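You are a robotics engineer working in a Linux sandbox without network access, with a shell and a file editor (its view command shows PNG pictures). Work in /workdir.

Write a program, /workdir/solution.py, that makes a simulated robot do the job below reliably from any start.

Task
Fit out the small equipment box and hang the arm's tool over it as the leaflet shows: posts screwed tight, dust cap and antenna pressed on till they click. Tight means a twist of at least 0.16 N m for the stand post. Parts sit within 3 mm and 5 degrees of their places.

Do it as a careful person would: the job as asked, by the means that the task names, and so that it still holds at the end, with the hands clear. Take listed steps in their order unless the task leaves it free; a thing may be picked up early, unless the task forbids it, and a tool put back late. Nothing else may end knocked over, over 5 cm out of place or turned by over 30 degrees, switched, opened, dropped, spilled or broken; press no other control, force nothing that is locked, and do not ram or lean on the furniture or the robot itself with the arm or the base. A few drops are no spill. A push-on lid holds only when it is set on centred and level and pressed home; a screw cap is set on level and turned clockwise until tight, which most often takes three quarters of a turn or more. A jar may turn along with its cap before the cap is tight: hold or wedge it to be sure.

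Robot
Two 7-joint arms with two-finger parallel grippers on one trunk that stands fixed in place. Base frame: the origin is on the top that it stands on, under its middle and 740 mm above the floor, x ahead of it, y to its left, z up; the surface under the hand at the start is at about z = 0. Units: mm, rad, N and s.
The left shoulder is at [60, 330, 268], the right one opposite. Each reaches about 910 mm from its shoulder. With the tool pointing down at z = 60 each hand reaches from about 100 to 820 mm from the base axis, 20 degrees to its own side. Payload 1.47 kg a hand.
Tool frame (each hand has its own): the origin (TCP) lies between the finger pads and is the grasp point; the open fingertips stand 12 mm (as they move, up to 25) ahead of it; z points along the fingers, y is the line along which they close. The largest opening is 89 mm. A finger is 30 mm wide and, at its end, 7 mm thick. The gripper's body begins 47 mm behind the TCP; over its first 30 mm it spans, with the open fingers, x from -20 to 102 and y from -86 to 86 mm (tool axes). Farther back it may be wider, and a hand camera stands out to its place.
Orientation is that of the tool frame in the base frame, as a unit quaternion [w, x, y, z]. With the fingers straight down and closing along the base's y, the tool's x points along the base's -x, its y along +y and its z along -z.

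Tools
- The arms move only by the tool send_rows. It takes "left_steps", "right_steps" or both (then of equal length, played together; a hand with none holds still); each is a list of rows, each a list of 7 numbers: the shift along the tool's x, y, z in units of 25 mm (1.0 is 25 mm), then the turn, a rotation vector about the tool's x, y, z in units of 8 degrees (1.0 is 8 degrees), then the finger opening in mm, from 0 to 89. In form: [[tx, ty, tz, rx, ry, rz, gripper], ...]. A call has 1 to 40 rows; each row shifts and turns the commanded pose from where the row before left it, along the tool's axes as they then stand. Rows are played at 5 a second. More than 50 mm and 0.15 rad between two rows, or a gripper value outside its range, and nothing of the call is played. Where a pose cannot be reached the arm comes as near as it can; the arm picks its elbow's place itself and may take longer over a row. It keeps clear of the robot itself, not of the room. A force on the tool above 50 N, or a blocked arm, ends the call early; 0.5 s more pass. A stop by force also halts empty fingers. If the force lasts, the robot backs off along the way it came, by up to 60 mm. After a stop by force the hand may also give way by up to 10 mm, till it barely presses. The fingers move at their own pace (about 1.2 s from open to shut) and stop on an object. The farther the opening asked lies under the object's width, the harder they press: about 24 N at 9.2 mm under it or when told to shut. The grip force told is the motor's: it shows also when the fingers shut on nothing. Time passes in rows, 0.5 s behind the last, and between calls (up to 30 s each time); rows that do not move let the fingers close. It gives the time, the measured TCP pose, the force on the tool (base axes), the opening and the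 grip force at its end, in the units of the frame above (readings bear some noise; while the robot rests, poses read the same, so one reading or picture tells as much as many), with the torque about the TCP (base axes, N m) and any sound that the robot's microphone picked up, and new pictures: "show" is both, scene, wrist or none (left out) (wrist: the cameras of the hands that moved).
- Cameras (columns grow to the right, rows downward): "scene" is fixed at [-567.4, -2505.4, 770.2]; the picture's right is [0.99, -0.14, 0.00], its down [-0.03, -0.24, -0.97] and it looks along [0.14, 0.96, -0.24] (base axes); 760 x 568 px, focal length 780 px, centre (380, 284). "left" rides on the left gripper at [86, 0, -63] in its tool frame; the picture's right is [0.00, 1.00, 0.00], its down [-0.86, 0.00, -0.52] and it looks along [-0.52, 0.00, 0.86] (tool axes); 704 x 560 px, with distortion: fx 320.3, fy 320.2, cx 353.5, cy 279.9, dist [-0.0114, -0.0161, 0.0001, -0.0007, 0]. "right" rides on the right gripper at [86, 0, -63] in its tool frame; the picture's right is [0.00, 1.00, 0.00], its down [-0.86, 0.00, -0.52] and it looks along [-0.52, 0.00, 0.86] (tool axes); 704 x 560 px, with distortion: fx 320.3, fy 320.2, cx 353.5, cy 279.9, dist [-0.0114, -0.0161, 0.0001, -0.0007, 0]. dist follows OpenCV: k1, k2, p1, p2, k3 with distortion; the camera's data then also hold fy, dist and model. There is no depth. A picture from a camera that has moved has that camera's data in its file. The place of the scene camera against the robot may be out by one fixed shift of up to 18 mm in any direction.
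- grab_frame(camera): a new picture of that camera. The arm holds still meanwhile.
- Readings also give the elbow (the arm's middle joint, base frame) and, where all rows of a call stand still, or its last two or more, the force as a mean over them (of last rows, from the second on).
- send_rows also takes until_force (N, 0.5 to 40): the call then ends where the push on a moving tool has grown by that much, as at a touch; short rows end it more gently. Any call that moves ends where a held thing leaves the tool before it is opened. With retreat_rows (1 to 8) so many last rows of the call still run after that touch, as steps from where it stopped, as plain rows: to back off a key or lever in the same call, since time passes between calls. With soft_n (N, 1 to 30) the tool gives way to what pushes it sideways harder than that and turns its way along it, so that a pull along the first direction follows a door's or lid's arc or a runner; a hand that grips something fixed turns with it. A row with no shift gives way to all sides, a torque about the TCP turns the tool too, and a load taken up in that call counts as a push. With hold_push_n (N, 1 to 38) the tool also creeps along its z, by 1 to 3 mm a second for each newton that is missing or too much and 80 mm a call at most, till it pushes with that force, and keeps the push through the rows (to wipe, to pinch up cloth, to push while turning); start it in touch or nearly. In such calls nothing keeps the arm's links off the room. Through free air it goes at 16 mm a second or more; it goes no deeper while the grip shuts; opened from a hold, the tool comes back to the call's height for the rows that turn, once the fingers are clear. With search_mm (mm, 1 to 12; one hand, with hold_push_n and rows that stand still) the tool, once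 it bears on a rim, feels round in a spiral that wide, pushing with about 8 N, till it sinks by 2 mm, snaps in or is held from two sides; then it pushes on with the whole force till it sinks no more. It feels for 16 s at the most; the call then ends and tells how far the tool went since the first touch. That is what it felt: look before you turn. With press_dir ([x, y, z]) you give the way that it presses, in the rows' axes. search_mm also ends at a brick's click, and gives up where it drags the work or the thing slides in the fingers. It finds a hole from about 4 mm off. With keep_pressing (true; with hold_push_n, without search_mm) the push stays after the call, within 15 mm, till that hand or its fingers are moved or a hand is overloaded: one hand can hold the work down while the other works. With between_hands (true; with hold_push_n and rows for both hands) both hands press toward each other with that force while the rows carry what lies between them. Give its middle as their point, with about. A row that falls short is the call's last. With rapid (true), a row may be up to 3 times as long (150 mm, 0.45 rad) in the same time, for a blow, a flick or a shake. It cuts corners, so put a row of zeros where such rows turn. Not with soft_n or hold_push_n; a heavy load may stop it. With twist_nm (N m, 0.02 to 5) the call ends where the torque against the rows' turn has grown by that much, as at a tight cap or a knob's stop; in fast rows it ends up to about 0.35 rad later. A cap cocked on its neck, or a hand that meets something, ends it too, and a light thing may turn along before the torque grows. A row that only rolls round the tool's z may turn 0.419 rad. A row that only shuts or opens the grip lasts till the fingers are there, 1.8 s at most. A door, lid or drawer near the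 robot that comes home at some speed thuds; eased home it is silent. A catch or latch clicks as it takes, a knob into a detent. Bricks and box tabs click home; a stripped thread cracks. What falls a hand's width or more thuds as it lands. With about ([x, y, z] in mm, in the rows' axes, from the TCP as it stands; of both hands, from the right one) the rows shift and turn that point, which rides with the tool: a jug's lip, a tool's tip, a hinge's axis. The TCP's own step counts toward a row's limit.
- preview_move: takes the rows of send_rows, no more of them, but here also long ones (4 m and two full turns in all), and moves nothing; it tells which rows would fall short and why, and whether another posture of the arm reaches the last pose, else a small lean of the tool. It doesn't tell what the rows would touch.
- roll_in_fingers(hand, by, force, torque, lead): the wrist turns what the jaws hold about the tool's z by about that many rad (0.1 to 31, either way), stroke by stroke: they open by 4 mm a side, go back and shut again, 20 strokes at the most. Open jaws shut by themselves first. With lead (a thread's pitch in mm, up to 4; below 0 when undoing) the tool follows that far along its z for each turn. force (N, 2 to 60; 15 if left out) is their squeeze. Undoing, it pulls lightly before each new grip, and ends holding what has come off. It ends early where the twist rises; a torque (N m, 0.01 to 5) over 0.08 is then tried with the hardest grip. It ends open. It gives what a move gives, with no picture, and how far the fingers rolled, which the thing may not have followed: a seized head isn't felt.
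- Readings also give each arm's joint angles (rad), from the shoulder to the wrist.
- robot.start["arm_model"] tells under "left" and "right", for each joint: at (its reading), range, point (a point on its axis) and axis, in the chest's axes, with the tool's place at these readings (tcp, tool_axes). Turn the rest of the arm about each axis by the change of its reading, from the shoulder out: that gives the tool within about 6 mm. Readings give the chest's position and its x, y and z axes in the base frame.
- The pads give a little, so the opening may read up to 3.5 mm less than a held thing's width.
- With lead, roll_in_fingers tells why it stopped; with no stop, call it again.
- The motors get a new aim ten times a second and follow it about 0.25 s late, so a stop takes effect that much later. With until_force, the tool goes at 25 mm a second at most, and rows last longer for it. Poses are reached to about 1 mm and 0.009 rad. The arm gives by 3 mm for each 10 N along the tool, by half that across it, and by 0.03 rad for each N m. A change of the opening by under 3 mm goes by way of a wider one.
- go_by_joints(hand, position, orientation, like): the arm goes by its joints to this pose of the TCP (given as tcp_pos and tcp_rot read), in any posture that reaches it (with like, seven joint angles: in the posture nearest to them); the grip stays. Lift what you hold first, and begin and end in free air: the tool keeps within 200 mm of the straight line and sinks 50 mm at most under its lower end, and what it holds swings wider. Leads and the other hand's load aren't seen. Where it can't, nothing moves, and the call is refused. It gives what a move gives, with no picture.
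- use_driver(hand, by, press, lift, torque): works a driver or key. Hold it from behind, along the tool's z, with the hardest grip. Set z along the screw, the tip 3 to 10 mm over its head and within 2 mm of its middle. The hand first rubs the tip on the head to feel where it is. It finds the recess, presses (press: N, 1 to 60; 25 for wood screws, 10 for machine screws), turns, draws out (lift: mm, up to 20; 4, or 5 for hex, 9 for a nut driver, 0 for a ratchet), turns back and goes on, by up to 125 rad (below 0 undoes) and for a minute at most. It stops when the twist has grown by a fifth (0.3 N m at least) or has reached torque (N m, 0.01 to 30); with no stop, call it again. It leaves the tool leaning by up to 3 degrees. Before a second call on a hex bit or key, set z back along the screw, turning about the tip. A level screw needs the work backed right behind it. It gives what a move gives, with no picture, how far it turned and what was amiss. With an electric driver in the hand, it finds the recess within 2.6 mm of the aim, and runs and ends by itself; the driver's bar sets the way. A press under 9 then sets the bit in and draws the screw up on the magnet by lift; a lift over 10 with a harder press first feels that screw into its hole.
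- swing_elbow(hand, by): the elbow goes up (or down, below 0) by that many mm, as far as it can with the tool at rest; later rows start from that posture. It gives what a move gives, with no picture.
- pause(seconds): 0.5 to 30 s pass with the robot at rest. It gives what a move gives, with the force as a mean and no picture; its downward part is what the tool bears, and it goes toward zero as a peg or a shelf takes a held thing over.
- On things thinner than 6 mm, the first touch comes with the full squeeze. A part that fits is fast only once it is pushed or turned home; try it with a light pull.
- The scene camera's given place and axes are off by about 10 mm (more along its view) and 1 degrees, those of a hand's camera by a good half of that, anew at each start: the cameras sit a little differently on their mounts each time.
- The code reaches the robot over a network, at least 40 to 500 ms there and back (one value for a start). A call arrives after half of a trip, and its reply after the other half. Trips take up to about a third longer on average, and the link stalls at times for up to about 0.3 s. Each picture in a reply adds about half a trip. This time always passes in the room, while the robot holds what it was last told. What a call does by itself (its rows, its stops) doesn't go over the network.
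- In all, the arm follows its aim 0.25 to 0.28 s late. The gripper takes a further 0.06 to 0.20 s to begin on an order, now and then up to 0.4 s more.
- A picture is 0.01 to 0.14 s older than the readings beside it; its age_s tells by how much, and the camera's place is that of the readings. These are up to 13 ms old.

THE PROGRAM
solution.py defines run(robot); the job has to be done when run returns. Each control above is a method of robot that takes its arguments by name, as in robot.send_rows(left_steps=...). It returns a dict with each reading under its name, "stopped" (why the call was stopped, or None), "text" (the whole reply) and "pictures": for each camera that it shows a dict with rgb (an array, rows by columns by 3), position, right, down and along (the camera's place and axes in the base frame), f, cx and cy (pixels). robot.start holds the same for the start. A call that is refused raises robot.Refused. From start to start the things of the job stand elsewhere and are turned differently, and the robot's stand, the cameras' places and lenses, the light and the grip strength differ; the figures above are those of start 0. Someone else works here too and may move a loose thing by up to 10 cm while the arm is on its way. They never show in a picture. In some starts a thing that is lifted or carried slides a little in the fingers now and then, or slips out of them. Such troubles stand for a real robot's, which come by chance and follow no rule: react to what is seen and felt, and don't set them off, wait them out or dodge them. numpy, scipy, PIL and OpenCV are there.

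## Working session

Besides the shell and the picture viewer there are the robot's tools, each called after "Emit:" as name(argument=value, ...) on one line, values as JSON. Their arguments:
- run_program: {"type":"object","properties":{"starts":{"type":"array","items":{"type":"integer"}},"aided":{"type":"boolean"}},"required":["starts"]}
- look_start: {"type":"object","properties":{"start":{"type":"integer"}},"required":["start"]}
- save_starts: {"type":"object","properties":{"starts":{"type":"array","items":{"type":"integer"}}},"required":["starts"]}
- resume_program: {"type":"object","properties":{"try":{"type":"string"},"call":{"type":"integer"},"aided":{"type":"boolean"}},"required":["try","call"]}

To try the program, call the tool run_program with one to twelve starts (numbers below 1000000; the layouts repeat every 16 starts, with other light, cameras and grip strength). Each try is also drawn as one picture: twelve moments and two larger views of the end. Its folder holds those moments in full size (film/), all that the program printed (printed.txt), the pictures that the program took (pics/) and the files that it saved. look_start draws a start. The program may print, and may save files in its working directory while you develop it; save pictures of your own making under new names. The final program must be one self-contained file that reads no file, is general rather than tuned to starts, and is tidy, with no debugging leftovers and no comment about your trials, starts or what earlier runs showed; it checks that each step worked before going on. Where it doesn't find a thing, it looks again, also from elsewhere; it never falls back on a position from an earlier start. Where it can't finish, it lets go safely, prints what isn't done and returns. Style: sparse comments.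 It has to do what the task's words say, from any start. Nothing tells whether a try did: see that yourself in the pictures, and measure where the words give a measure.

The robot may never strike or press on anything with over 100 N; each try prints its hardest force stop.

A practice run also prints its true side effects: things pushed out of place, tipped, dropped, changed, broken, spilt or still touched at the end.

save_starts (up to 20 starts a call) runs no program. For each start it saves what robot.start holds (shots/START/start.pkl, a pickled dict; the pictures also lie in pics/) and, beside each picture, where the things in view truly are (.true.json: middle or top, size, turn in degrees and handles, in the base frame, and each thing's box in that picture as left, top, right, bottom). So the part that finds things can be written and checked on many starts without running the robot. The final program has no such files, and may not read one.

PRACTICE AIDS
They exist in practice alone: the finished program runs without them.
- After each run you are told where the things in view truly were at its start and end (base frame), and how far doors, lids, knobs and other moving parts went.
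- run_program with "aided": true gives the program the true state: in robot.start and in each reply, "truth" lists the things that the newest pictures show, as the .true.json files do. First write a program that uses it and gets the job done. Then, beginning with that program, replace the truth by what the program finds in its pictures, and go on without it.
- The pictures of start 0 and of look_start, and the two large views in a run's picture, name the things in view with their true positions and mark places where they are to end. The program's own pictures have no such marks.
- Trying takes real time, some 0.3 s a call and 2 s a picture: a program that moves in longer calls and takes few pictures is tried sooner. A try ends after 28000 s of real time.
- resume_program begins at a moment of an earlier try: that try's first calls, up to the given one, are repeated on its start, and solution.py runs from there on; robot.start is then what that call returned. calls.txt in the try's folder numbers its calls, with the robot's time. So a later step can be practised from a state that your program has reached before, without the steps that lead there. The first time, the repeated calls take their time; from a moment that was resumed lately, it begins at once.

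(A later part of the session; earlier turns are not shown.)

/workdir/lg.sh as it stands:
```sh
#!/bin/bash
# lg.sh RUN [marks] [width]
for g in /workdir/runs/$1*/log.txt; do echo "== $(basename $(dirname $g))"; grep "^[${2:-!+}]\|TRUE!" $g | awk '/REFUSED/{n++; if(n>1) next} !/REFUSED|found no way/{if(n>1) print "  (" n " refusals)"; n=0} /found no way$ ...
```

```bash
cd /workdir && cat src/50_plan.py
```

```text
# ---------------------------------------------------------------- ways to hold things

class Grasp:
    """The TCP's pose in a thing's frame, the thing's width there, and how much the grasp is to be avoided.

    A grasp that is not exact will do to set a thing down elsewhere, but not to fit it.
    """

    def __init__(self, pose, width, cost, exact=True):
        self.pose, self.width, self.cost, self.exact = pose, round(width), cost, exact
        self.opening = self.width + 10


# where a thing is gripped: the spot, the line between the pads, the width, how far up the pads it lies, a cost
HOLDS = {"post": [((0, 0, 88), Y, 26.4, 14, 0)],
         "antenna": [((0, 0, 70), Y, 10.3, 16, 0), ((0, 0, 30), Y, 15.4, 6, 4)],
         "cap": [((0, 0, 11), Y, 25, 8, 0), ((0, 0, 15), Y, 25, 4, 4)],
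         "round nest": [((0, 0, 20), Y, 50, 13, 0), ((0, 0, 32), Y, 50, 4, 8)],
         "oblong nest": [((0, 0, 20), Y, 44.6, 13, 0), ((0, 0, 20), X, 76.6, 13, 2), ((0, 0, 32), Y, 44.6, 4, 8)],
         "bridge": [((0, 0, 7), Y, 55.7, 4.5, 0), ((40, 0, 7), Y, 55.7, 4.5, 3), ((-40, 0, 7), Y, 55.7, 4.5, 3),
                    ((66, 0, 7), X, 74, 4.5, 4), ((-66, 0, 7), X, 74, 4.5, 4)],
         "tool": [((0, 0, 116), apply(turn(Z, yaw), Y), 43.2, 12, 0) for yaw in range(0, 180, 30)],
         "pin": [((0, 0, 11), Y, 16, 6, 0)]}
# more such places, which serve only to move a fallen thing or turn it over
SPARE_HOLDS = {"post": [((0, 0, 58), Y, 26, 10, 1), ((0, 0, 36), Y, 26, 10, 5), ((0, 0, 15), Y, 26, 10, 8),
                        ((0, 0, 113), Y, 10, 4, 12)],
               "antenna": [((0, 0, 50), Y, 10.3, 4, 3), ((0, 0, 10), Y, 15.4, 4, 8), ((0, 0, 92), Y, 9.5, 2.5, 10)],
               "cap": [((0, 0, 4), Y, 25, 4, 4), ((0, 0, 10), Z, 20, 6, 4)],
               "round nest": [((0, 0, 27), Z, 54, 10, 6), ((0, 0, 6), Y, 50, 4, 8), ((0, 0, 49), Y, 8, 6, 10)],
               "oblong nest": [((22, 0, 27), Z, 54, 10, 8), ((0, 0, 49), X, 52, 6, 8), ((26, 0, 20), Y, 44.6, 6, 8),
                               ((0, 0, 6), Y, 44.6, 4, 8), ((22, 0, 49), X, 8, 6, 12), ((22, 0, 49), Y, 8, 6, 14)],
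               "bridge": [((80, 0, 7), Y, 55.7, 4.5, 12)],
               "tool": [((0, 0, 74), Y, 33.6, 12, 3), ((0, 0, 74), X, 55.4, 12, 3), ((40, 0, 98), Y, 44, 6, 12),
                        ((0, 0, 28), Y, 16, 6, 14)],
               "pin": [((0, 0, -10), Y, 5.6, 4, 8), ((0, 0, 4), Y, 16, 4, 8)]}


def skewed_pin_grasps():
    skin = PIN.skin(1.5)
    for tilt, skew, side in itertools.product((-105, -90, -75, 75, 90, 105),
                                              (-80, -70, -40, -20, 20, 40, 70, 80, 90), (0, -5, 5)):
        pose = shift(z=11 * (abs(skew) < 45)) @ turn(Y, tilt) @ DOWN @ turn(Z, skew) @ shift(side)
        x, y, _ = apply(inverse(pose), skin).T
        low, high = y[np.abs(x) < 15].min(), y[np.abs(x) < 15].max()
        for depth in (6, 4):
            cost = 8 + abs(abs(tilt) - 90) / 10 + abs(side) / 3 + 12 / depth + (45 - abs(abs(skew) - 45)) / 8
            yield Grasp(pose @ shift(0, (low + high) / 2, depth - fingertip(high - low)), high - low, cost, False)


@lru_cache(None)
def grasps(name):
    """All grasps of a kind of thing, the best first."""
    shape, found = KINDS[name].shape, list(skewed_pin_grasps()) if name == "pin" else []
    for k, (spot, across, width, best, cost) in enumerate(HOLDS[name] + SPARE_HOLDS.get(name, [])):
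        axes = turn(X, 90) if across[2] else turn(Z, heading(across) - 90)
        tips = np.array([(x, 0, fingertip(width)) for x in (-15, 15)])
        depths = {best} | {depth for depth in (10, 6, 4) if depth < best - 1}
        tilts = (0,) if across[2] and not KINDS[name].symmetry else range(-165, 181, 15)
        for tilt, depth, side in itertools.product(tilts, depths, (0, -8, 8, -11, 11)):
            pose = frame(spot) @ axes @ turn(Y, tilt) @ DOWN @ shift(side, 0, depth - fingertip(width))
            slant = min(abs(tilt), abs(abs(tilt) - 90) + 30) / 10
            blind = 4 * (apply(pose, MOUNT[:3, 3])[2] < spot[2] - 1)
            exact = k < len(HOLDS[name]) and (tilt == side == 0 if name == "post" else abs(tilt) <= 120)
            grasp = Grasp(pose, width, cost + slant + blind + (side / 8) ** 4 + 12 / depth - 12 / best, exact)
            on_flange = name == "tool" and spot[2] > 103.5 > apply(pose, tips)[:, 2].min()
            if not on_flange and shape.distance(apply(pose, hand_skin(grasp.opening, 8))).min() > 3:
                found.append(grasp)
    return sorted(found, key=lambda grasp: grasp.cost)


class Thing:
    """A thing and its pose, which follows the thing that it stands on."""

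    def __init__(self, kind):
        self.kind, self.name, self.lost = kind, kind.name, True
        self.base = self.local = self.seat = None
        self.credit, self.missed = 0.0, []

    def put(self, pose, base=None):
        self.base, self.local, self.lost = base, inverse(base.pose) @ pose if base else pose, False

    def misses(self, pose):
        """How often it has been sought in vain at this pose."""
        return sum(np.linalg.norm(apply(pose, self.kind.shape.middle) - spot) < 15 for spot in self.missed)

    def rides(self, other):
        return self is other or bool(self.base and self.base.rides(other))

    @property
    def pose(self):
        return self.base.pose @ self.local if self.base else self.local

    @property
    def middle(self):
        return apply(self.pose, self.kind.shape.middle)


class Stance:
    """How a hand stands to take a thing up or set it down, with the postures behind and above it."""

    BACK = 80

    def __init__(self, hand, grasp, spin, pose, postures, cost):
        self.hand, self.grasp, self.spin, self.pose, self.cost = hand, grasp, spin, pose, cost
        self.at, self.behind, self.above = postures


Plan = namedtuple("Plan", "take leave goal cost")


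# ---------------------------------------------------------------- keeping clear

class Bench:
    """What stands where, and how the arms get about between it."""

    MARGIN = 30
    WALLS = [(Shape(block(300, 400, -100, 1500)), shift(x, side * y))
             for x, y in ((-430, 800), (-150, 1170)) for side in (1, -1)]

    def __init__(self, hands):
        self.hands, self.things, self.table = hands, [], None
        self.random = np.random.default_rng(0)
        self.fixed = POLE + [hand.foot for hand in hands]

    def solids(self, *but):
        return [(thing.kind.shape, thing.pose) for thing in self.things if not thing.lost and thing not in but]

    def other(self, hand):
        return self.hands[1 - self.hands.index(hand)]

    def the(self, name):
        return next(thing for thing in self.things if thing.name == name)

    def goal(self, seat):
        return self.the(seat.base).pose @ seat.pose

    def open_seats(self):
        return [seat for seat in SEATS if not any(thing.seat is seat for thing in self.things)]

    def loose(self, name):
        return [thing for thing in self.things if thing.name == name and not thing.seat]

    def riders(self, base):
        return [thing for thing in self.things if thing.rides(base)]

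    def robot_room(self, hand, q, points, parked):
        """How far an arm keeps from the things, and it and the hand's points from where the robot won't go."""
        other, balls, n = self.other(hand), hand.balls(q), hand.UPPER
        upper, lower = balls[:, :n], balls[:, n:]
        arm = np.minimum(clearance(lower, self.solids(hand.load), 90), lower[..., 2]) - hand.GIRTHS[n:]
        points = np.concatenate([points, lower], 1)
        girths = np.r_[np.zeros(points.shape[1] - len(arm[0])), hand.GIRTHS[n:]]
        own = (np.linalg.norm(points[:, :, None] - upper[:, None], axis=3) - hand.GIRTHS[:n]).min(2)
        own = np.minimum(own, clearance(points, [hand.foot], 110)) - 12
        own[:, -len(arm[0]):-4] = np.inf
        apart = clearance(points, other.body(tuple(other.parked if parked else other.joints)), 140) - 48
        robot = np.minimum(np.minimum(own, apart), clearance(points, POLE + self.WALLS, 90)) - girths
        return np.minimum(arm.min(1), robot.min(1))

    def spins(self, thing, grasp, pose):
        """The turns of a thing about its axis, at this pose, that leave room for a hand that holds it so."""
        spins = spins_by(thing.kind.symmetry or (15 if lean(pose) < 45 else 7.5))
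        targets, skin = pose @ spins @ grasp.pose, hand_skin(grasp.width, 8)
        use = (np.abs(targets[:, 2, 1]) < (0.2 if thing.name == "pin" else 0.45)) & (targets[:, 2, 2] < 0.1)
        floors = np.where(skin[:, 2] < -35, 20, 1.2 if grasp.exact else 0.2)
        use[use] = (apply(targets[use], skin)[..., 2] > floors).all(1)
        if use.any():
            use[use] = clearance(apply(targets[use], skin), self.solids(thing) + self.fixed, 3).min(1) > 1.5
        return spins[use]

    def stance(self, hand, thing, grasp, pose, rise, limit):
        """The best stance cheaper than the limit for holding a thing that stands at this pose."""
        solids, spins = self.solids(thing) + self.fixed, self.spins(thing, grasp, pose)
        if not len(spins):
            return None
        targets = pose @ spins @ grasp.pose
        shut, wide = hand_skin(grasp.width, 8), hand_skin(grasp.opening, 6)
        postures, strains = hand.postures(targets)
        strains += np.array([[15 * abs(target[2, 1]) + hand.doubt(target)] for target in targets])
        which, coarse = np.nonzero(strains < limit)[0], hand_skin(grasp.opening, 20)
        if not len(which):
            return None
        postures, strains = postures[strains < limit], strains[strains < limit]
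        floors = strains + crowded(self.robot_room(hand, postures, apply(targets[which], coarse), True), 6, 30)
        best, crowding = None, {}
        for k in np.argsort(floors):
            i = which[k]
            if floors[k] >= limit:
                break
            backs = targets[i] @ [shift(z=-d) for d in (0, 12, 25, 50, Stance.BACK)]
            rises = [shift(z=d) for d in np.linspace(0, rise, 4)] @ targets[i]
            if i not in crowding:
                points = np.vstack([*apply(backs, wide), *apply(rises, shut)])
                touches = clearance(points, solids, 2).min() < 1.5
                crowding[i] = np.inf if touches else crowded(clearance(points + 10 * Z, solids, 12).min(), 1, 12)
            if floors[k] + crowding[i] >= limit:
                continue
            ends = np.array([targets[i], backs[-1], rises[-1]])
            q, strain = hand.solve(ends, postures[k])
            if np.abs(q - q[0]).max() < 1 and strain.max() < np.inf:
                room = self.robot_room(hand, q, apply(ends, coarse), True).min()
                cost = strains[k] + strain.max() - strain[0] + crowding[i] + crowded(room, 6, 30)
                if cost < limit:
                    best, limit = Stance(hand, grasp, spins[i], targets[i], q, cost), cost
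        return best

    def plan(self, thing, source, goals, rise, limit, exact=True):
        """The cheapest way to take a thing up at the source and set it down at one of the goals (pose, cost)."""
        best = None
        for grasp in grasps(thing.name) if goals else ():
            if limit - grasp.cost - min(cost for _, cost in goals) < 1 + limit / 5:
                break
            if exact and not grasp.exact or not len(self.spins(thing, grasp, source)):
                continue
            roomy = [goal for goal in goals if len(self.spins(thing, grasp, goal[0]))]
            for hand in self.hands if roomy else ():
                take = self.stance(hand, thing, grasp, source, LIFT, limit - grasp.cost)
                for goal, cost in roomy if take else ():
                    cost += grasp.cost + take.cost
                    leave = cost < limit and self.stance(hand, thing, grasp, goal, rise, limit - cost)
                    if leave:
                        limit = cost + leave.cost
                        best = Plan(take, leave, goal, limit)
        return best

    def direct(self, thing, source, seat, limit):
        return self.plan(thing, source, [(self.goal(seat), 0)], seat.rise, limit)

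    def free_places(self, thing, rest):
        """Roomy spots on the table, near the thing and within easy reach; for each, its poses there, resting so."""
        kind = thing.kind
        spots = np.mgrid[200:601:20, -560:561:20, 0:1].reshape(3, -1).T.astype(float)
        spots = spots[clearance(spots, [self.table], 1) < -80 - kind.shape.radius]
        room = clearance(spots + 20 * Z, self.solids(thing) + self.fixed, 85 + kind.shape.radius)
        reach = np.min([np.linalg.norm(spots - hand.foot[1][:3, 3], axis=1) for hand in self.hands], 0)
        merit = room - 0.1 * np.linalg.norm(spots - thing.middle, axis=1) - 0.3 * np.abs(reach - 350)
        merit[room < min(45 + kind.shape.radius, 20 + room.max() / 1.5)] = -np.inf
        yaws = range(0, 360 if lean(rest) > 1 else kind.symmetry or 1, 90)
        rest = frame(-apply(rest, kind.shape.middle) * (1, 1, 0)) @ rest
        for _ in range(4):
            if merit.max() > -np.inf:
                spot = spots[merit.argmax()]
                merit[np.linalg.norm(spots - spot, axis=1) < 200] = -np.inf
                yield [frame(spot) @ turn(Z, yaw) @ rest for yaw in yaws]

    def relay(self, thing, seat, limit, later):
        """A way to set the thing down elsewhere, from where it goes to its seat on the bench as it is later."""
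        for poses in self.free_places(thing, thing.kind.rest):
            onward = [(pose, later.direct(thing, pose, seat, min(limit - 1, 14))) for pose in poses]
            plan = self.plan(thing, thing.pose, [(pose, way.cost) for pose, way in onward if way], LIFT, limit, False)
            if plan:
                return plan
        return None

    def landings(self, thing):
        """Free places for a thing, spot by spot and the most upright first, and how far it may drop into them."""
        rests = sorted((rest for rest in (thing.kind.rest, *thing.kind.falls) if lean(rest) < 100), key=lean)
        for drop, rest in itertools.product((0, 6), rests):
            if lean(rest) > 45 or not drop:
                yield from ((poses, drop) for poses in self.free_places(thing, rest))

    def righting(self, thing, seat):
        """A way to set a fallen thing down in the open, on its side if need be, from where it can be taken further."""
        def onward(pose):
            stands = [(frame(pose[:3, 3] * (1, 1, 0)) @ turn(Z, yaw), 4) for yaw in range(0, 180, 45)]
            stands = stands if lean(pose) > 45 > lean(thing.kind.rest) else []
            return self.direct(thing, pose, seat, 20) or self.plan(thing, pose, stands, LIFT, 24, False)

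        for poses, drop in self.landings(thing):
            if self.plan(thing, thing.pose, [(up(pose, drop), 0) for pose in poses], LIFT, 60, False):
                ways = [(up(pose, drop), onward(pose)) for pose in poses]
                plan = self.plan(thing, thing.pose, [(pose, way.cost) for pose, way in ways if way], LIFT, 80, False)
                if plan:
                    return plan._replace(goal=up(plan.goal, -drop))
        return None

    def strokes(self, thing, course, steps):
        """Poses of shut fingertips just behind a thing, with a cost and how many of the steps they can go on."""
        others, own, tips = self.solids(thing) + self.fixed, [(thing.kind.shape, thing.pose)], hand_skin(0, 8)
        heights = apply(thing.pose, thing.kind.shape.skin(6))[:, 2]
        slants = [np.eye(4)] + [turn(apply(spin, X), tilt) for spin in spins_by(45) for tilt in (20, 40)]
        sides = np.linspace(-0.6, 0.6, 5) * max(thing.kind.shape.radius, 24)
        levels = np.linspace(heights.min() + 3, heights.max() - 8, 3)
        for slant, spin, side, level in itertools.product(slants, spins_by(90), sides, levels):
            pose = course @ shift(0, side) @ slant @ spin @ DOWN @ shift(z=-fingertip(0))
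            pose = shift(*thing.middle[:2], level - apply(pose, tips)[:, 2].min()) @ pose
            points = apply(pose, tips)
            behind = clearance(points[points[:, 2] < heights.max() + 6] - 0.6 * steps, own, 6).min(1)
            back = -0.6 * steps[(behind > 4).argmax(), 0]
            if behind[0] < 0 and behind[-1] > 4 and clearance(points + back, others, 3).min() > 2:
                clear = np.cumprod(clearance(points + back + steps[1:], others, 3).min(1) > 2).sum()
                yield frame(back) @ pose, lean(slant) / 8 + abs(side) / 3 + (level - levels[0]) / 8, clear

    def pushes(self, thing):
        """Level strokes that would give a thing more room: merit, first pose and last pose."""
        skin, lengths = apply(thing.pose, thing.kind.shape.skin(6)), np.arange(0, 151, 15)
        for course in turn(Z, heading(thing.pose[:3, 2 if 20 < lean(thing.pose) < 160 else 0])) @ spins_by(22.5):
            steps = np.outer(lengths, course[:3, 0])[:, None]
            room = clearance(skin + steps, self.solids(thing) + self.fixed, 45)
            least, gain = room.min(1), room.mean(1) - room[0].mean()
            free = (least > min(least[0], 0) - 1 - lengths / 10) & (np.r_[0, least[:-1]] < 45)
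            edge = clearance(thing.middle + steps[:, 0], [self.table], 1)
            free = np.cumprod(free & (edge < max(-70, edge[0] + 3))).sum()
            for pose, cost, clear in self.strokes(thing, course, steps) if free > 1 else ():
                n = min(free, clear) - 1
                if n > 0 and gain[n] >= 0:
                    yield least[n] / 2 + gain[n] + lengths[n] / 20 - cost, pose, frame(steps[n + 1, 0]) @ pose

    def shove(self, thing):
        """The best push that a hand can reach: the hand, its posture behind the stroke, and the stroke's ends."""
        options = [(merit - 3 * hand.doubt(start), hand, start, end)
                   for merit, start, end in self.pushes(thing) for hand in self.hands]
        for _, hand, start, end in sorted(options, key=first, reverse=True):
            way = np.array([*(start @ shift(z=-d) for d in (Stance.BACK, 50, 25, 12, 0)), end])
            points, posture = apply(way, hand_skin(0, 8)), hand.posture(start)
            if posture is not None and clearance(points[:-1], self.solids() + self.fixed, 3).min() > 2:
                q, strain = hand.solve(way, posture)
                smooth = strain.max() < 8 and np.abs(q - posture).max() < 1
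                if smooth and self.robot_room(hand, q, points, True).min() > 6:
                    return hand, q[0], start, end
        return None

    def room(self, hand, way, parked=False):
        """The least room along straight moves of the joints through these postures."""
        q = np.vstack([np.linspace(a, b, 2 + int(np.abs(b - a).max() / 0.07)) for a, b in zip(way, way[1:])])
        points = apply(hand.forward(q)[0], hand.skin)
        things = clearance(points, self.solids(hand.load), self.MARGIN).min()
        spare = self.robot_room(hand, q, points, parked).min()
        return min(things, points[..., 2].min(), self.MARGIN * (spare - 2) / 6)

    def shaft(self, hand, q):
        """Postures one above the other from this one up, as far as the way is clear."""
        way, need = [q], min(self.room(hand, [q, q]) - 3, 5)
        pose = hand.forward(q[None])[0]
        while pose[0, 2, 3] < 460:
            pose = shift(z=40) @ pose
            (above,), (strain,) = hand.solve(pose, way[-1])
            if strain == np.inf or np.abs(above - way[-1]).max() > 0.6 or self.room(hand, [way[-1], above]) < need:
                break
            way.append(above)
        return way

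    def route(self, hand, goal, detour=False):
        """Postures that lead the arm to the goal: up, across with room to spare, and down."""
        start = hand.joints
        if not detour and self.room(hand, [start, goal]) >= self.MARGIN:
            return [start, goal]
        shafts = self.shaft(hand, start), self.shaft(hand, goal)
        heights = [hand.forward(np.array(shaft))[0][:, 2, 3] for shaft in shafts]
        levels = [*np.arange(min(h[0] for h in heights) + 20, 480, 40), np.inf]
        for level in [self.random.choice(levels)] if detour else levels:
            ends = [s[:1 + min((h < level).sum(), len(s) - 1)] for s, h in zip(shafts, heights)]
            up, down = ([*end[:-1:3], end[-1]] for end in ends)
            if not detour and self.room(hand, [up[-1], down[-1]]) >= self.MARGIN:
                return up + down[::-1]
        across = self.detour(hand, up[-1], down[-1])
        return across and up[:-1] + across + down[-2::-1]

    def detour(self, hand, start, goal):
        """A way between two postures, found by branching out from both of them at random."""
        need = min(self.MARGIN, *(self.room(hand, [q, q]) - 3 for q in (start, goal)))
        random, trees = self.random, ([[start]], [[goal]])

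        def closest(tree, q):
            return min(tree, key=lambda way: np.linalg.norm(way[-1] - q) + 0.5 * len(way))

        for k in range(600):
            spread = min(0.2 + k / 100, 1.2) * np.array([1, 1, 0.3, 1, 1, 1, 1])
            via = start + random.uniform(0.1, 0.9) * (goal - start) + random.uniform(-spread, spread)
            via = np.clip(via, hand.low + 0.4, hand.high - 0.4)
            if abs(via[5]) < 0.5 or via[3] < 0.7 or self.room(hand, [via, via]) < need:
                continue
            ways = [closest(tree, via) for tree in trees]
            clear = [self.room(hand, [way[-1], via]) >= need for way in ways]
            if all(clear):
                return ways[0] + [via] + ways[1][::-1]
            for tree, way in itertools.compress(zip(trees, ways), clear):
                tree.append(way + [via])
        return None

    def follow(self, hand, q):
        for attempt in range(8):
            way = self.route(hand, q, attempt > 0)
            if way and all(hand.swing(a, b) for a, b in zip(way, way[1:])):
                return
            if not way and attempt > 1:
                break
        raise Blocked(f"the {hand.name} arm found no way")

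    def park(self, hand):
        if np.abs(hand.joints - hand.parked).max() > 0.3:
            self.follow(hand, hand.parked)

    def travel(self, hand, q):
        """Takes a hand to a posture, with the other one out of the way."""
        self.park(self.other(hand))
        self.follow(hand, q)


LIFT, EASY = 60, 12


@lru_cache(None)
def spins_by(step):
    return np.array([turn(Z, angle) for angle in np.arange(0, 360, step)])


def crowded(room, least, ample):
    """The cost of having so little room."""
    return np.where(room < least, np.inf, 8 * (np.maximum(ample - room, 0) / (ample - least)) ** 2)
```

```bash
cd /workdir && cat src/80_job.py
```

```text
# ---------------------------------------------------------------- the job

class Job:

    def __init__(self, robot):
        self.link = Link(robot)
        self.hands = [Hand(self.link, name) for name in HANDS]
        self.bench = Bench(self.hands)
        self.scout, self.checked = Scout(self.bench), set()

    # ------------------------------------------------------------ taking up and setting down

    def doubt(self, thing):
        """Looks for a thing that seems to have been moved; the plan at hand ends there."""
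        if thing not in self.checked:
            self.checked.add(thing)
            self.look_for(thing)
            raise Changed(f"the {thing.name} may have been moved")

    def check_round(self, view, spot):
        """Makes sure that the things about a spot are still where they were."""
        for thing in self.bench.things:
            near = not thing.lost and np.linalg.norm(thing.middle - spot) < 200 + thing.kind.shape.radius
            if near and self.scout.belied(thing, [view]):
                self.doubt(thing)

    def look_for(self, thing):
        for hand in self.hands:
            if hand.pose[2, 3] < 250:
                hand.line(up(hand.aim, 60), until_force=6)
        for _ in range(2):
            before = thing.middle
            self.scout.search_round(thing)
            if not thing.lost and np.hypot(*(thing.middle - before)[:2]) < 140:
                break
        self.scout.comb()

    def approach(self, thing, stance):
        """Brings the open fingers round a thing, looking on the way; gives the pose aimed at."""
        hand, grasp = stance.hand, stance.grasp
        hand.grip(grasp.opening)
        self.bench.travel(hand, stance.behind)
        try:
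            for backs in ((32,), (14, 0)):
                view = self.scout.look_at(hand, thing)
                known = thing.base and self.scout.confirm(thing.base, view)
                unseen = self.scout.refit(thing, view) < (BELIED + 0.05 if known else LIKELY)
                if unseen and not thing.misses(thing.pose):
                    thing.missed.append(thing.middle)
                    raise Trouble(f"the {thing.name} is not where it was")
                if backs[-1]:
                    self.check_round(view, thing.middle)
                target = thing.pose @ stance.spin @ grasp.pose
                if max(gap(target, stance.pose)) > 4:
                    raise Changed(f"the {thing.name} lies differently")
                if not hand.feel(*(target @ shift(z=-d) for d in backs), step=15, force=6):
                    hand.failed.append(stance.pose)
                    raise Trouble(f"the fingers did not get to the {thing.name}")
        except Trouble:
            if gap(hand.pose, stance.pose)[0] < Stance.BACK - 10:
                hand.line(stance.pose @ shift(z=-Stance.BACK), step=15)
            raise
        return target

    def take(self, thing, stance):
        hand, grasp = stance.hand, stance.grasp
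        target = self.approach(thing, stance)
        hand.grip(0)
        if abs(hand.width - grasp.width) > (3 if grasp.exact else 0.7 * grasp.width):
            hand.failed.append(stance.pose)
            thing.missed += [thing.middle] * (hand.width < 3)
            hand.grip(grasp.opening)
            self.back_off(hand)
            raise Trouble(f"the fingers did not close well on the {thing.name}")
        offset = (inverse(target) @ hand.pose)[:3, 3] * (1, 0, 1)
        if thing.name == "post" and thing.base is self.bench.the("box") and grasp.exact:
            self.unscrew(hand)
        hand.load, source, thing.missed = thing, (thing.pose, thing.base), []
        hand.grasp = Grasp(grasp.pose @ shift(*offset), hand.width, grasp.cost, grasp.exact)
        if not hand.line(up(hand.aim, LIFT), step=15, until_force=15):
            hand.feel(target, step=5, force=3)
            self.release(hand, *source)
            raise Trouble(f"the {thing.name} did not come up")
        if lean(source[0]) > 20 and thing.name != "pin":
            self.scout.refit_load(hand, self.scout.look_at(hand, thing))

    @staticmethod
    def unscrew(hand):
        for _ in range(2):
            if "come off" in hand.roll(-14):
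                break
        hand.grip(0)

    def back_off(self, hand):
        hand.line(hand.aim @ shift(z=-15), hand.aim @ shift(z=-Stance.BACK), step=15)

    def release(self, hand, pose, base):
        thing, hand.load = hand.load, None
        hand.grip(max(hand.grasp.width + 9, hand.width))
        thing.put(pose, base)
        self.back_off(hand)

    def lay(self, hand, pose, stance):
        """Sets the held thing down on the table."""
        thing = hand.load
        self.bench.travel(hand, stance.above)
        view = self.scout.look_at(hand, thing)
        self.check_round(view, pose[:3, 3])
        if thing.name != "pin":
            self.scout.refit_load(hand, view)
        target = pose @ stance.spin @ hand.grasp.pose
        if max(gap(target, stance.pose)) > 8:
            raise Changed(f"the {thing.name} has shifted")
        hand.feel(up(target, 20), up(target, -3), step=6, force=3)
        self.release(hand, pose, None)
        if self.scout.refit(thing, self.scout.look_at(hand, thing), 10) < SURE:
            self.look_for(thing)

    def put_down(self, hand):
        """Sets the held thing down wherever that can be done, if need be just as it hangs."""
        thing = hand.load
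        hanging = thing.kind.grounded(frame(rotation=thing.pose[:3, :3]))
        anyhow = ((poses, drop) for drop in (0, 15) for poses in self.bench.free_places(thing, hanging))
        for poses, drop in itertools.chain(self.bench.landings(thing), anyhow):
            for pose in poses:
                stance = self.bench.stance(hand, thing, hand.grasp, up(pose, drop), LIFT, 25)
                try:
                    if stance:
                        return self.lay(hand, pose, stance)
                except (Blocked, Changed):
                    if not hand.load:
                        return None
        raise Hopeless(f"there is no place to set the {thing.name} down")

    # ------------------------------------------------------------ fitting

    def aim_at(self, hand, seat, stance):
        """Looks at the seat and at the held thing; gives the pose in which the hand would seat it."""
        view = self.scout.look_at(hand, hand.load)
        self.scout.refit_load(hand, view)
        for name in dict.fromkeys(("box", seat.base)):
            if not self.scout.confirm(self.bench.the(name), view):
                self.doubt(self.bench.the(name))
        target = self.bench.goal(seat) @ stance.spin @ hand.grasp.pose
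        if max(gap(target, stance.pose)) > 8:
            raise Changed(f"the {seat.name} or its seat has shifted")
        return target

    def insert(self, hand, seat, stance):
        """Lowers the held thing onto its seat, feeling for the way in where it has to."""
        self.bench.travel(hand, stance.above)
        target = self.aim_at(hand, seat, stance)
        hand.feel(up(target, seat.entry + 14))
        target = self.aim_at(hand, seat, stance)
        self.link.snapped = False
        heights = [seat.entry + 8, seat.entry + 3, *range(seat.entry - 15, 20, -20), -3]
        hand.feel(*(up(target, height) for height in heights), step=4)

        def short(by):
            return not self.link.snapped and hand.pose[2, 3] - target[2, 3] > by + THREAD * (seat.name == "post")

        for _ in range(3):
            if short(1.5):
                hand.press(9)
            caught = hand.pose[2, 3]
            if short(3):
                hand.press(10, search_mm=4)
            if not short(3):
                return
            if hand.pose[2, 3] > caught - 2:
                break
        hand.line(up(hand.aim, target[2, 3] + seat.rise - hand.aim[2, 3]), step=10, until_force=15)
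        raise Changed(f"the {seat.name} did not go in")

    def fasten(self, hand, seat):
        """Screws or presses the held thing home, where it needs that; tells whether it is fast."""
        for by in (18, 6, 8) if seat.name == "post" else ():
            hand.roll(by, torque=TIGHT)
            if hand.twist(TIGHT):
                return True
        for force in (10, 16, 22) if seat.name in ("antenna", "cap") else ():
            if not self.link.snapped:
                hand.press(force)
        return seat.name != "post"

    def deliver(self, hand, seat, stance):
        thing = hand.load
        for _ in range(3):
            try:
                self.insert(hand, seat, stance)
                break
            except (Blocked, Changed) as trouble:
                hand.failed += [stance.pose] * isinstance(trouble, Blocked)
                stance = self.bench.stance(hand, thing, hand.grasp, self.bench.goal(seat), seat.rise, 25)
                if not stance:
                    raise Trouble(f"the {thing.name} cannot be brought to its seat") from trouble
        else:
            raise Trouble(f"the {thing.name} does not go in")
        fast = self.fasten(hand, seat)
        pose = self.bench.goal(seat) @ stance.spin
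        self.release(hand, pose, self.bench.the(seat.base))
        if not fast or seat.name in ("antenna", "cap") and not self.link.snapped:
            raise Trouble(f"the {thing.name} is not fast")
        if not self.scout.seated(thing, pose, [self.scout.look_at(hand, thing)]):
            views = self.scout.look_from(self.scout.viewpoints(thing.middle, 3, self.scout.others(thing), 200))
            self.scout.confirm(self.bench.the("box"), views[0])
            if not self.scout.seated(thing, self.bench.goal(seat) @ stance.spin, views):
                raise Trouble(f"the {thing.name} is not in its place")
        thing.seat = seat

    def next_move(self, seat):
        """The thing to fetch for a seat, its next carry, and the seat if that goes straight there."""
        things = self.bench.loose(seat.name)
        things = [thing for thing in things if thing.rides(self.bench.the("box"))] or things
        best, limit = None, 30
        for thing in things:
            plan = self.bench.direct(thing, thing.pose, seat, limit)
            if plan:
                best, limit = (thing, plan, seat), plan.cost
        for thing in things if limit > EASY else ():
            plan = self.bench.relay(thing, seat, limit if best else 50, self.bench)
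            if plan:
                return thing, plan, None
        return best or (things[0], self.bench.righting(things[0], seat), None)

    def carry(self, thing, plan, seat=None):
        """Carries a thing to its seat or to another place; after trouble the hands are empty and all is found."""
        hand = plan.take.hand
        try:
            self.take(thing, plan.take)
            if seat:
                self.deliver(hand, seat, plan.leave)
            else:
                self.lay(hand, plan.goal, plan.leave)
        except Trouble as trouble:
            if isinstance(trouble, Blocked) and not hand.load:
                hand.failed.append(plan.take.pose)
            elif hand.load or not isinstance(trouble, Changed):
                self.recover(hand, thing)

    def recover(self, hand, thing):
        try:
            if hand.load:
                return self.put_down(hand)
        except Trouble:
            pass
        return self.look_for(thing)

    def shove(self, thing):
        """Pushes a thing that the fingers cannot get round towards the open; tells whether there was a way to."""
        push = self.bench.shove(thing)
        if push:
            hand, posture, start, end = push
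            hand.failed.append(start)
            hand.grip(0)
            with contextlib.suppress(Blocked):
                self.bench.travel(hand, posture)
                hand.feel(start @ shift(z=-25), start, end, force=5)
                hand.line(frame(-4 * unit((end - start)[:3, 3])) @ hand.aim)
                hand.feel(hand.aim @ shift(z=-Stance.BACK), force=10)
                self.look_for(thing)
        return bool(push)

    def fit(self, seat):
        self.checked.clear()
        for _ in range(12):
            thing, plan, to_seat = self.next_move(seat)
            if plan:
                self.carry(thing, plan, to_seat)
            elif not self.shove(thing):
                break
            if thing.seat:
                return
        raise Hopeless(f"the {seat.name} could not be fitted")

    def free_pins(self):
        """Moves aside those pins that the finished stand would leave hard to get at."""
        later, seat = copy.copy(self.bench), SEATS[-1]
        later.things = [thing for thing in self.bench.things if thing.name == "pin" or thing.name not in HOLDS]
        for other in SEATS[:-2]:
            later.things.append(Thing(KINDS[other.name]))
            later.things[-1].put(later.goal(other))
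        for pin in self.bench.loose("pin"):
            for _ in range(4):
                direct = later.direct(pin, pin.pose, seat, 30)
                if direct and direct.cost < EASY:
                    break
                late = later.relay(pin, seat, direct.cost if direct else 50, later) or direct
                early = self.bench.relay(pin, seat, late.cost if late else 50, later)
                if not early:
                    break
                self.carry(pin, early)

    def inspect(self):
        """Looks the whole stand over; what is not in its place counts as not fitted."""
        box = self.bench.the("box")
        views = self.scout.look_from(self.scout.viewpoints(apply(box.pose, (0, 0, 130)), 4, []))
        for view in views:
            self.scout.confirm(box, view)
        for thing in self.bench.riders(box):
            score, shown = match(thing.kind.shape, thing.pose, views, self.bench.solids(thing))
            if thing.seat and score < BELIED and shown > 0.35:
                seat, pose, base = thing.seat, thing.pose, thing.base
                thing.seat = None
                self.scout.search_round(thing)
                if thing.credit < SURE or np.linalg.norm(thing.middle - apply(pose, thing.kind.shape.middle)) < 4:
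                    thing.put(pose, base)
                    thing.seat = seat

    def work(self):
        self.scout.take_stock()
        self.free_pins()
        for _ in range(2):
            for seat in self.bench.open_seats():
                self.fit(seat)
            self.inspect()
            if not self.bench.open_seats():
                break

    def finish(self):
        """Lets go of anything still held, low over the table if it has no better place, and clears the hands away."""
        for hand in self.hands:
            try:
                if hand.load:
                    hand.feel(up(hand.aim, -hand.aim[2, 3]), force=4)
                    self.release(hand, hand.load_pose, None)
            except Trouble:
                hand.grip(89)
        for hand in self.hands:
            try:
                self.bench.park(hand)
            except Trouble:
                hand.line(up(hand.aim, 100), until_force=6)


def run(robot):
    job = Job(robot)
    try:
        job.work()
    except (Trouble, Hopeless, robot.Refused) as reason:
        print(f"Stopped: {reason}.")
    job.finish()
    undone = [seat.name for seat in job.bench.open_seats()]
    print(f"Not fitted: {', '.join(undone)}." if undone else "The box is fitted out and the tool hangs over it.")
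```

```bash
cd /workdir && cat dev/st.py && ls runs/034_start121/*.pk && ./lg.sh 034_start122 '!+' 130 70 | tail -32 | cut -c1-140; ./lg.sh 034_start133 '!+' 130 70 | tail -40 | cut -c1-140
```

```text
__name__='m'
exec(open('/workdir/dev/tplan.py').read())
def state(run,j):
    run=glob.glob(f'/workdir/runs/{run}')[0]; S=pickle.load(open(f'{run}/state{j}.pk','rb'))
    r=FakeRobot(); r.start=pickle.load(open(run+'/start.pk','rb')); J=Job(r)
    for h in J.hands: h.__class__=FakeHand; h.joints=h.parked
    T=J.bench.things=[Thing(KINDS[n]) for n,p,b in S['things']]
    for t,(n,p,b) in zip(T,S['things']): t.put(p)
    for t,(n,p,b) in zip(T,S['things']):
        if b is not None: t.put(p,T[b])
    for i,j in S['done']: T[i].seat=SEATS[j]
    row,P=S['table']; J.bench.table=Shape((row,'')),P
    return J
runs/034_start121/start.pk
runs/034_start121/state0.pk
runs/034_start121/state1.pk
runs/034_start121/state2.pk
runs/034_start121/state3.pk
runs/034_start121/state4.pk
runs/034_start121/state5.pk
runs/034_start121/stateS.pk
runs/034_start121/v001l.pk
runs/034_start121/v002r.pk
runs/034_start121/v003l.pk
runs/034_start121/v004l.pk
runs/034_start121/v005l.pk
runs/034_start121/v006l.pk
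runs/034_start121/v007l.pk
runs/034_start121/v008l.pk
runs/034_start121/v009l.pk
runs/034_start121/v010r.pk
runs/034_start121/v011r.pk
runs/034_start121/v012r.pk
runs/034_start121/v013r.pk
runs/034_start121/v014r.pk
runs/034_start121/v015r.pk
runs/034_start121/v016r.pk
runs/034_start121/v017r.pk
runs/034_start121/v018r.pk
runs/034_start121/v019r.pk
runs/034_start121/v020r.pk
runs/034_start121/v021r.pk
runs/034_start121/v022r.pk
runs/034_start121/v023r.pk
runs/034_start121/v024r.pk
runs/034_start121/v025r.pk
runs/034_start121/v026r.pk
runs/034_start121/v027r.pk
runs/034_start121/v028r.pk
runs/034_start121/v029r.pk
runs/034_start121/v030r.pk
runs/034_start121/v031r.pk
runs/034_start121/v032r.pk
runs/034_start121/v033r.pk
runs/034_start121/v034r.pk
runs/034_start121/v035r.pk
runs/034_start121/v036r.pk
runs/034_start121/v037l.pk
runs/034_start121/v038r.pk
runs/034_start121/v039r.pk
runs/034_start121/v040r.pk
runs/034_start121/v041r.pk
runs/034_start121/v042r.pk
runs/034_start121/v043r.pk
runs/034_start121/v044r.pk
runs/034_start121/v045l.pk
runs/034_start121/v046r.pk
runs/034_start121/v047r.pk
runs/034_start121/v048r.pk
runs/034_start121/v049l.pk
runs/034_start121/v050l.pk
runs/034_start121/v051l.pk
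runs/034_start121/v052l.pk
runs/034_start121/v053l.pk
runs/034_start121/v054l.pk
runs/034_start121/v055l.pk
runs/034_start121/v056l.pk
runs/034_start121/v057r.pk
runs/034_start121/v058l.pk
runs/034_start121/v059l.pk
runs/034_start121/v060l.pk
runs/034_start121/v061l.pk
runs/034_start121/v062l.pk
runs/034_start121/v063l.pk
runs/034_start121/v064r.pk
runs/034_start121/v065l.pk
runs/034_start121/v066l.pk
runs/034_start121/v067l.pk
runs/034_start121/v068l.pk
runs/034_start121/v069l.pk
runs/034_start121/v070l.pk
runs/034_start121/v071r.pk
runs/034_start121/v072l.pk
runs/034_start121/v073l.pk
runs/034_start121/v074l.pk
runs/034_start121/v075l.pk
runs/034_start121/v076l.pk
runs/034_start121/v077l.pk
runs/034_start121/v078r.pk
runs/034_start121/v079l.pk
runs/034_start121/v080l.pk
runs/034_start121/v081l.pk
runs/034_start121/v082l.pk
runs/034_start121/v083l.pk
runs/034_start121/v084l.pk
runs/034_start121/v085r.pk
runs/034_start121/v086l.pk
runs/034_start121/v087l.pk
runs/034_start121/v088l.pk
runs/034_start121/v089l.pk
runs/034_start121/v090l.pk
runs/034_start121/v091l.pk
runs/034_start121/v092r.pk
runs/034_start121/v093l.pk
runs/034_start121/v094l.pk
runs/034_start121/v095l.pk
runs/034_start121/v096l.pk
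runs/034_start121/v097l.pk
runs/034_start121/v098l.pk
runs/034_start121/v099r.pk
runs/034_start121/v100l.pk
runs/034_start121/v101l.pk
runs/034_start121/v102l.pk
runs/034_start121/v103l.pk
runs/034_start121/v104l.pk
runs/034_start121/v105l.pk
runs/034_start121/v106r.pk
runs/034_start121/v107l.pk
runs/034_start121/v108l.pk
runs/034_start121/v109r.pk
runs/034_start121/v110l.pk
runs/034_start121/v111l.pk
runs/034_start121/v112l.pk
runs/034_start121/v113l.pk
runs/034_start121/v114l.pk
runs/034_start121/v115l.pk
runs/034_start121/v116l.pk
runs/034_start121/v117l.pk
runs/034_start121/v118l.pk
runs/034_start121/v119l.pk
runs/034_start121/v120l.pk
runs/034_start121/v121l.pk
runs/034_start121/v122r.pk
runs/034_start121/v123l.pk
runs/034_start121/v124l.pk
runs/034_start121/v125l.pk
runs/034_start121/v126l.pk
runs/034_start121/v127l.pk
runs/034_start121/v128l.pk
runs/034_start121/v129r.pk
runs/034_start121/v130l.pk
runs/034_start121/v131l.pk
runs/034_start121/v132l.pk
runs/034_start121/v133l.pk
runs/034_start121/v134l.pk
runs/034_start121/v135l.pk
runs/034_start121/v136l.pk
runs/034_start121/v137l.pk
runs/034_start121/v138r.pk
runs/034_start121/v139r.pk
runs/034_start121/v140r.pk
runs/034_start121/v141r.pk
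runs/034_start121/v142r.pk
runs/034_start121/v143r.pk
runs/034_start121/v144r.pk
runs/034_start121/v145r.pk
runs/034_start121/v146r.pk
runs/034_start121/v147r.pk
runs/034_start121/v148r.pk
runs/034_start121/v149r.pk
runs/034_start121/v150r.pk
runs/034_start121/v151l.pk
+ carry round nest (151 29.1 0) y11 l0 right tilt 0 w50 cost 0.0+0.3+0.0   #224 cpu 191
+ MOVE oblong nest (9.7 -56.6 0)
+ carry oblong nest (198 -314.9 0) y41 l0 right tilt 30 w45 cost 5.1+2.4+0.3 VIA (560 -460 0) y90 l0  #249 cpu 215
! 071r refit oblong nest 0.59 by (-10.1 56.8 0)/(0 0 171.3) true(0.1 1.1 0) y32
! TROUBLE Changed the oblong nest lies differently
+ carry oblong nest (187.9 -258.1 0) y-148 l0 right tilt 30 w45 cost 5.1+1.9+0.3 VIA (560 -460 0) y90 l0  #254 cpu 240
+ carry oblong nest (560.2 -461.4 0) y90 l0 right tilt 0 w77 cost 2.0+0.0+0.5   #281 cpu 247
+ carry antenna (375.9 -242 26) y-83 l0 right tilt 0 w10 cost 0.0+0.7+0.1   #304 cpu 252
+ carry cap (498.1 407.6 0) y0 l0 left tilt 0 w25 cost 0.0+0.1+0.9   #331 cpu 259
+ INJECT cap at (476.5 236.4 250.3)
! #345 send l t818 (466.3 213.6 250.3) F(-0.1 0.7 0.1) w36.9  heard: thud
! TROUBLE Trouble the cap slipped out of the fingers
! locate cap [0.09, 0.93] (514.4 264.3 20) y0 l180  true(0.6 0.7 0) tilt180 3s
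+ carry cap (514.4 264.3 20) y0 l180 left tilt 120 w25 cost 15.0+1.0+0.3 VIA (480 330 12.4) y180 l90  #357 cpu 287
! 103l refit cap 0.66 by (3 -0.4 0)/(0 0 0.7) true(0.1 -0.6 0.6) tilt90
+ carry cap (483 329.6 12.4) y-179 l90 left tilt 30 w25 cost 4.5+1.0+0.7   #381 cpu 292
! 105l refit cap 0.01 by (0 0 0) TRUE!(-56.7 39.4 0.6) tilt90
! TROUBLE Trouble the cap is not where it was
! locate cap [0.0, 0.08, 0.65] (425.9 387.1 12.4) y-5 l90  true(1 0.9 0.6) tilt90 2s
+ carry cap (425.9 387.1 12.4) y-5 l90 left tilt 90 w25 cost 3.0+3.2+0.3 VIA (480 350 12.4) y180 l90  #401 cpu 307
! 113l inhand2 0.61 (was 0.24) (-0.9 0.2 0.4)/-5.3 true(0.2 -0.1 0) tilt90
+ carry cap (479.8 351.2 12.4) y180 l90 left tilt 30 w25 cost 4.5+1.0+0.7   #428 cpu 314
+ carry bridge (375.3 209.2 0) y1 l0 left tilt 0 w74 cost 4.0+0.4+0.2   #470 cpu 325
+ carry tool (207.3 258.5 0) y74 l0 left tilt 15 w43 cost 2.5+2.7+0.3   #494 cpu 333
+ INJECT tool at (216.2 259.8 255)
! #505 send l t1120 (215 259.7 272.9) F(0.6 -0.2 0.9) w55.8  heard: thud
! TROUBLE Trouble the tool slipped out of the fingers
! locate tool [0.0, 0.54, 0.16, 0.08, 0.51, 0.04, -0.06] (207.5 247.8 13) y73 l66  true(-0.1 0.3 -0.5) y73 tilt66 130s
+ carry tool (207.5 247.8 13) y73 l66 left tilt 15 w43 cost 3.5+2.9+0.3   #528 cpu 466
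! 142l inhand2 0.56 (was 0.02) (-35.4 0.4 -4.2)/-43.0 true(0.7 -0.6 -0.3) y72 tilt23
! 145l inhand2 0.65 (was 0.09) (28.1 0.1 5.8)/35.3 true(-0.6 0.7 -0.4) y-90 tilt7
! WATCHDOG
! 074r inhand2 0.68 (was 0.46) (0.4 0.3 -2.2)/-0.0 true(0.3 0 -0.7) tilt93
+ carry antenna (420.1 -307.4 8.6) y-0 l93 right tilt 90 w15 cost 8.0+0.5+1.8   #298 cpu 266
! 082r inhand2 0.65 (was 0.60) (0.8 0 -1.7)/0.0 true(-0.6 0.8 0.2)
! 082r confirm box True by (-1.9 -0.1 0)/(0 0 -0.7) true(1.6 -0.2 0) y-90
! #325 send r t776 (434.4 -41.8 106.3) F(1 0.2 0.4) w15.5 {'hold_push_n': 10, 'search_mm': 4} the right tool went since the first 
! 086r seated antenna False 0.24 (1.9 1.7 15) TRUE!(1.6 -0.9 -14.7)
+ carry cap (211.1 190.3 0) y0 l0 left tilt 30 w25 cost 4.5+2.9+0.7   #335 cpu 279
! 092l inhand2 0.55 (was 0.37) (1.9 -0.1 -2.9)/4.1 true(-0.9 0 -1.6)
! #363 send l t845 (303.7 117.5 119.5) F(0.3 0.2 0.3) w24.6 {'hold_push_n': 10, 'search_mm': 4} the left tool went since the first
+ carry bridge (312.2 312.7 0) y-1 l0 left tilt 0 w74 cost 4.0+3.1+0.1   #366 cpu 286
+ INJECT bridge at (383 311.9 103)
! TROUBLE Trouble the bridge slipped out of the fingers
! locate bridge [0.02, 0.85] (322.8 313.2 0) y-1 l0  true(0.2 -0.2 0) y-1 2s
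+ carry bridge (322.8 313.2 0) y-1 l0 left tilt 0 w74 cost 4.0+3.0+0.1   #393 cpu 289
! 106l confirm box True by (1.7 -0.1 0)/(0 0 0.8) true(-0.1 -0.1 0) y-90
! #413 go_b r t929 (231.2 -177.6 384.9) F(-0.3 0.5 -0.4) w24.3  q (1.4 -1.2 -0.2 2.5 2.7 -0.9 0.2) (-0.4 -1.6 0 2.8 1 1.7 1.9)
! swing right False  (-0.5 -0.3 0 1.9 0 1.6 -1.6) -> (-0.4 -1.6 0 2.8 1 1.7 1.9) got (1.4 -1.2 -0.2 2.5 2.7 -0.9 0.2)
+ carry tool (197.1 480.7 0) y132 l0 left tilt 0 w43 cost 0.0+2.9+0.1   #425 cpu 305
+ INJECT tool at (289.3 434.1 311.4)
! #437 send l t974 (313.4 412.5 319.7) F(-0.1 -0.4 0.7) w55.4  heard: thud
! TROUBLE Trouble the tool slipped out of the fingers
! locate tool [0.22, 0.55, 0.24, 0.08, 0.52, 0.06, -0.06] (166 388.1 13) y-10 l66  true(0.4 -0.4 -0.5) y170 tilt66 103s
+ carry tool (166 388.1 13) y-10 l66 left tilt 60 w43 cost 8.0+3.9+0.8   #449 cpu 413
! 122l inhand2 0.59 (was 0.62) (27.6 -0.2 21.8)/45.2 true(0.8 0.1 0) y170 tilt21
! 125l inhand2 0.54 (was 0.07) (-19.9 0.2 -12.7)/-30.5 true(-0.3 -1 -0.9) y90 tilt15
! TROUBLE Changed the tool or its seat has shifted
! 128l confirm box True by (-1.9 -0.1 0)/(0 0 -0.3) true(1.8 0.1 0) y-90
. 128l confirm bridge True by (0 0 0) TRUE!(2.3 0.4 -0.8) y-90
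! 129l confirm bridge True by (1.3 1.5 0)/(0 0 0.7) true(1 -1.1 -0.8) y-90
+ MOVE pin (-47.8 12.2 0)
+ carry pin (166.8 -158.7 8) y167 l90 left tilt 90 w16 cost 5.0+3.5+4.3   #487 cpu 449
! 131l refit pin 0.70 by (49.6 -12.6 0)/(0 0 15.5) true(-0.5 0.8 0) tilt90
! TROUBLE Changed the pin lies differently
+ carry pin (216.4 -171.3 8) y-177 l90 right tilt 90 w16 cost 4.0+5.0+1.7   #493 cpu 451
+ MOVE pin (69.5 -1.1 0)
+ carry pin (191.1 -165.2 8) y15 l90 left tilt 90 w16 cost 5.0+7.2+0.9   #522 cpu 461
! 137l refit pin 0.71 by (-69 1.7 0)/(0 0 9.6) true(0.2 -0.9 0) tilt90
! TROUBLE Changed the pin lies differently
+ carry pin (122.1 -163.6 8) y25 l90 right tilt 120 w16 cost 10.6+4.0+1.5 VIA (199.5 -80 8) y-90 l90  #530 cpu 467
! WATCHDOG
```

```bash
cd /workdir && for s in 120 123 124 125 126 127 130 131; do ./lg.sh 034_start$s '!+' 130 200 | grep -E "==|TROUBLE|SHOVE|END|TRUE!|SKIP|Trace|Error" | grep -v "slipped out\|lies differently\|may have been moved" | cut -c1-130; done; sed -n 1,200p runs/034_start134/printed.txt | grep -n "" | sed -n '1,60p' | grep -A14 "274.4 -321.2" | cut -c1-170 | tail -18
```

```text
== 034_start120
! 090r confirm box True by (0.3 4 0)/(0 0 0.5) TRUE!(-0.1 -3.4 0) y-90
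. 093r confirm box True by (0 0 0) TRUE!(-0.1 -3.4 0) y-90
+ END sim 902s real 1757s cpu 164s calls 423 pics 98
== 034_start123
+ END sim 943s real 1832s cpu 210s calls 390 pics 93
== 034_start124
! 044l confirm box False by (0 0 0) TRUE!(-0.8 28.6 0) y-90
+ END sim 1025s real 2001s cpu 249s calls 469 pics 112
== 034_start125
+ END sim 947s real 1743s cpu 167s calls 434 pics 96
== 034_start126
! 054l inhand2 0.62 (was 0.19) (1.1 0.3 -2.1)/4.0 TRUE!(-0.3 2.2 -1.2)
+ END sim 1024s real 2179s cpu 346s calls 428 pics 102
== 034_start127
+ SHOVE bridge left (218.9 211.1 31.1) y120 l160 by (26.4 14.3 0)
! TROUBLE Changed the tool or its seat has shifted
+ END sim 1159s real 2139s cpu 322s calls 477 pics 113
== 034_start130
! 065r inhand2 0.69 (was 0.47) (-4.3 0.2 -0.5)/5.7 TRUE!(1.1 4.9 -0.4) tilt1
! TROUBLE Trouble the antenna is not fast
+ END sim 970s real 1917s cpu 200s calls 473 pics 118
== 034_start131
+ END sim 970s real 1943s cpu 182s calls 463 pics 110
```

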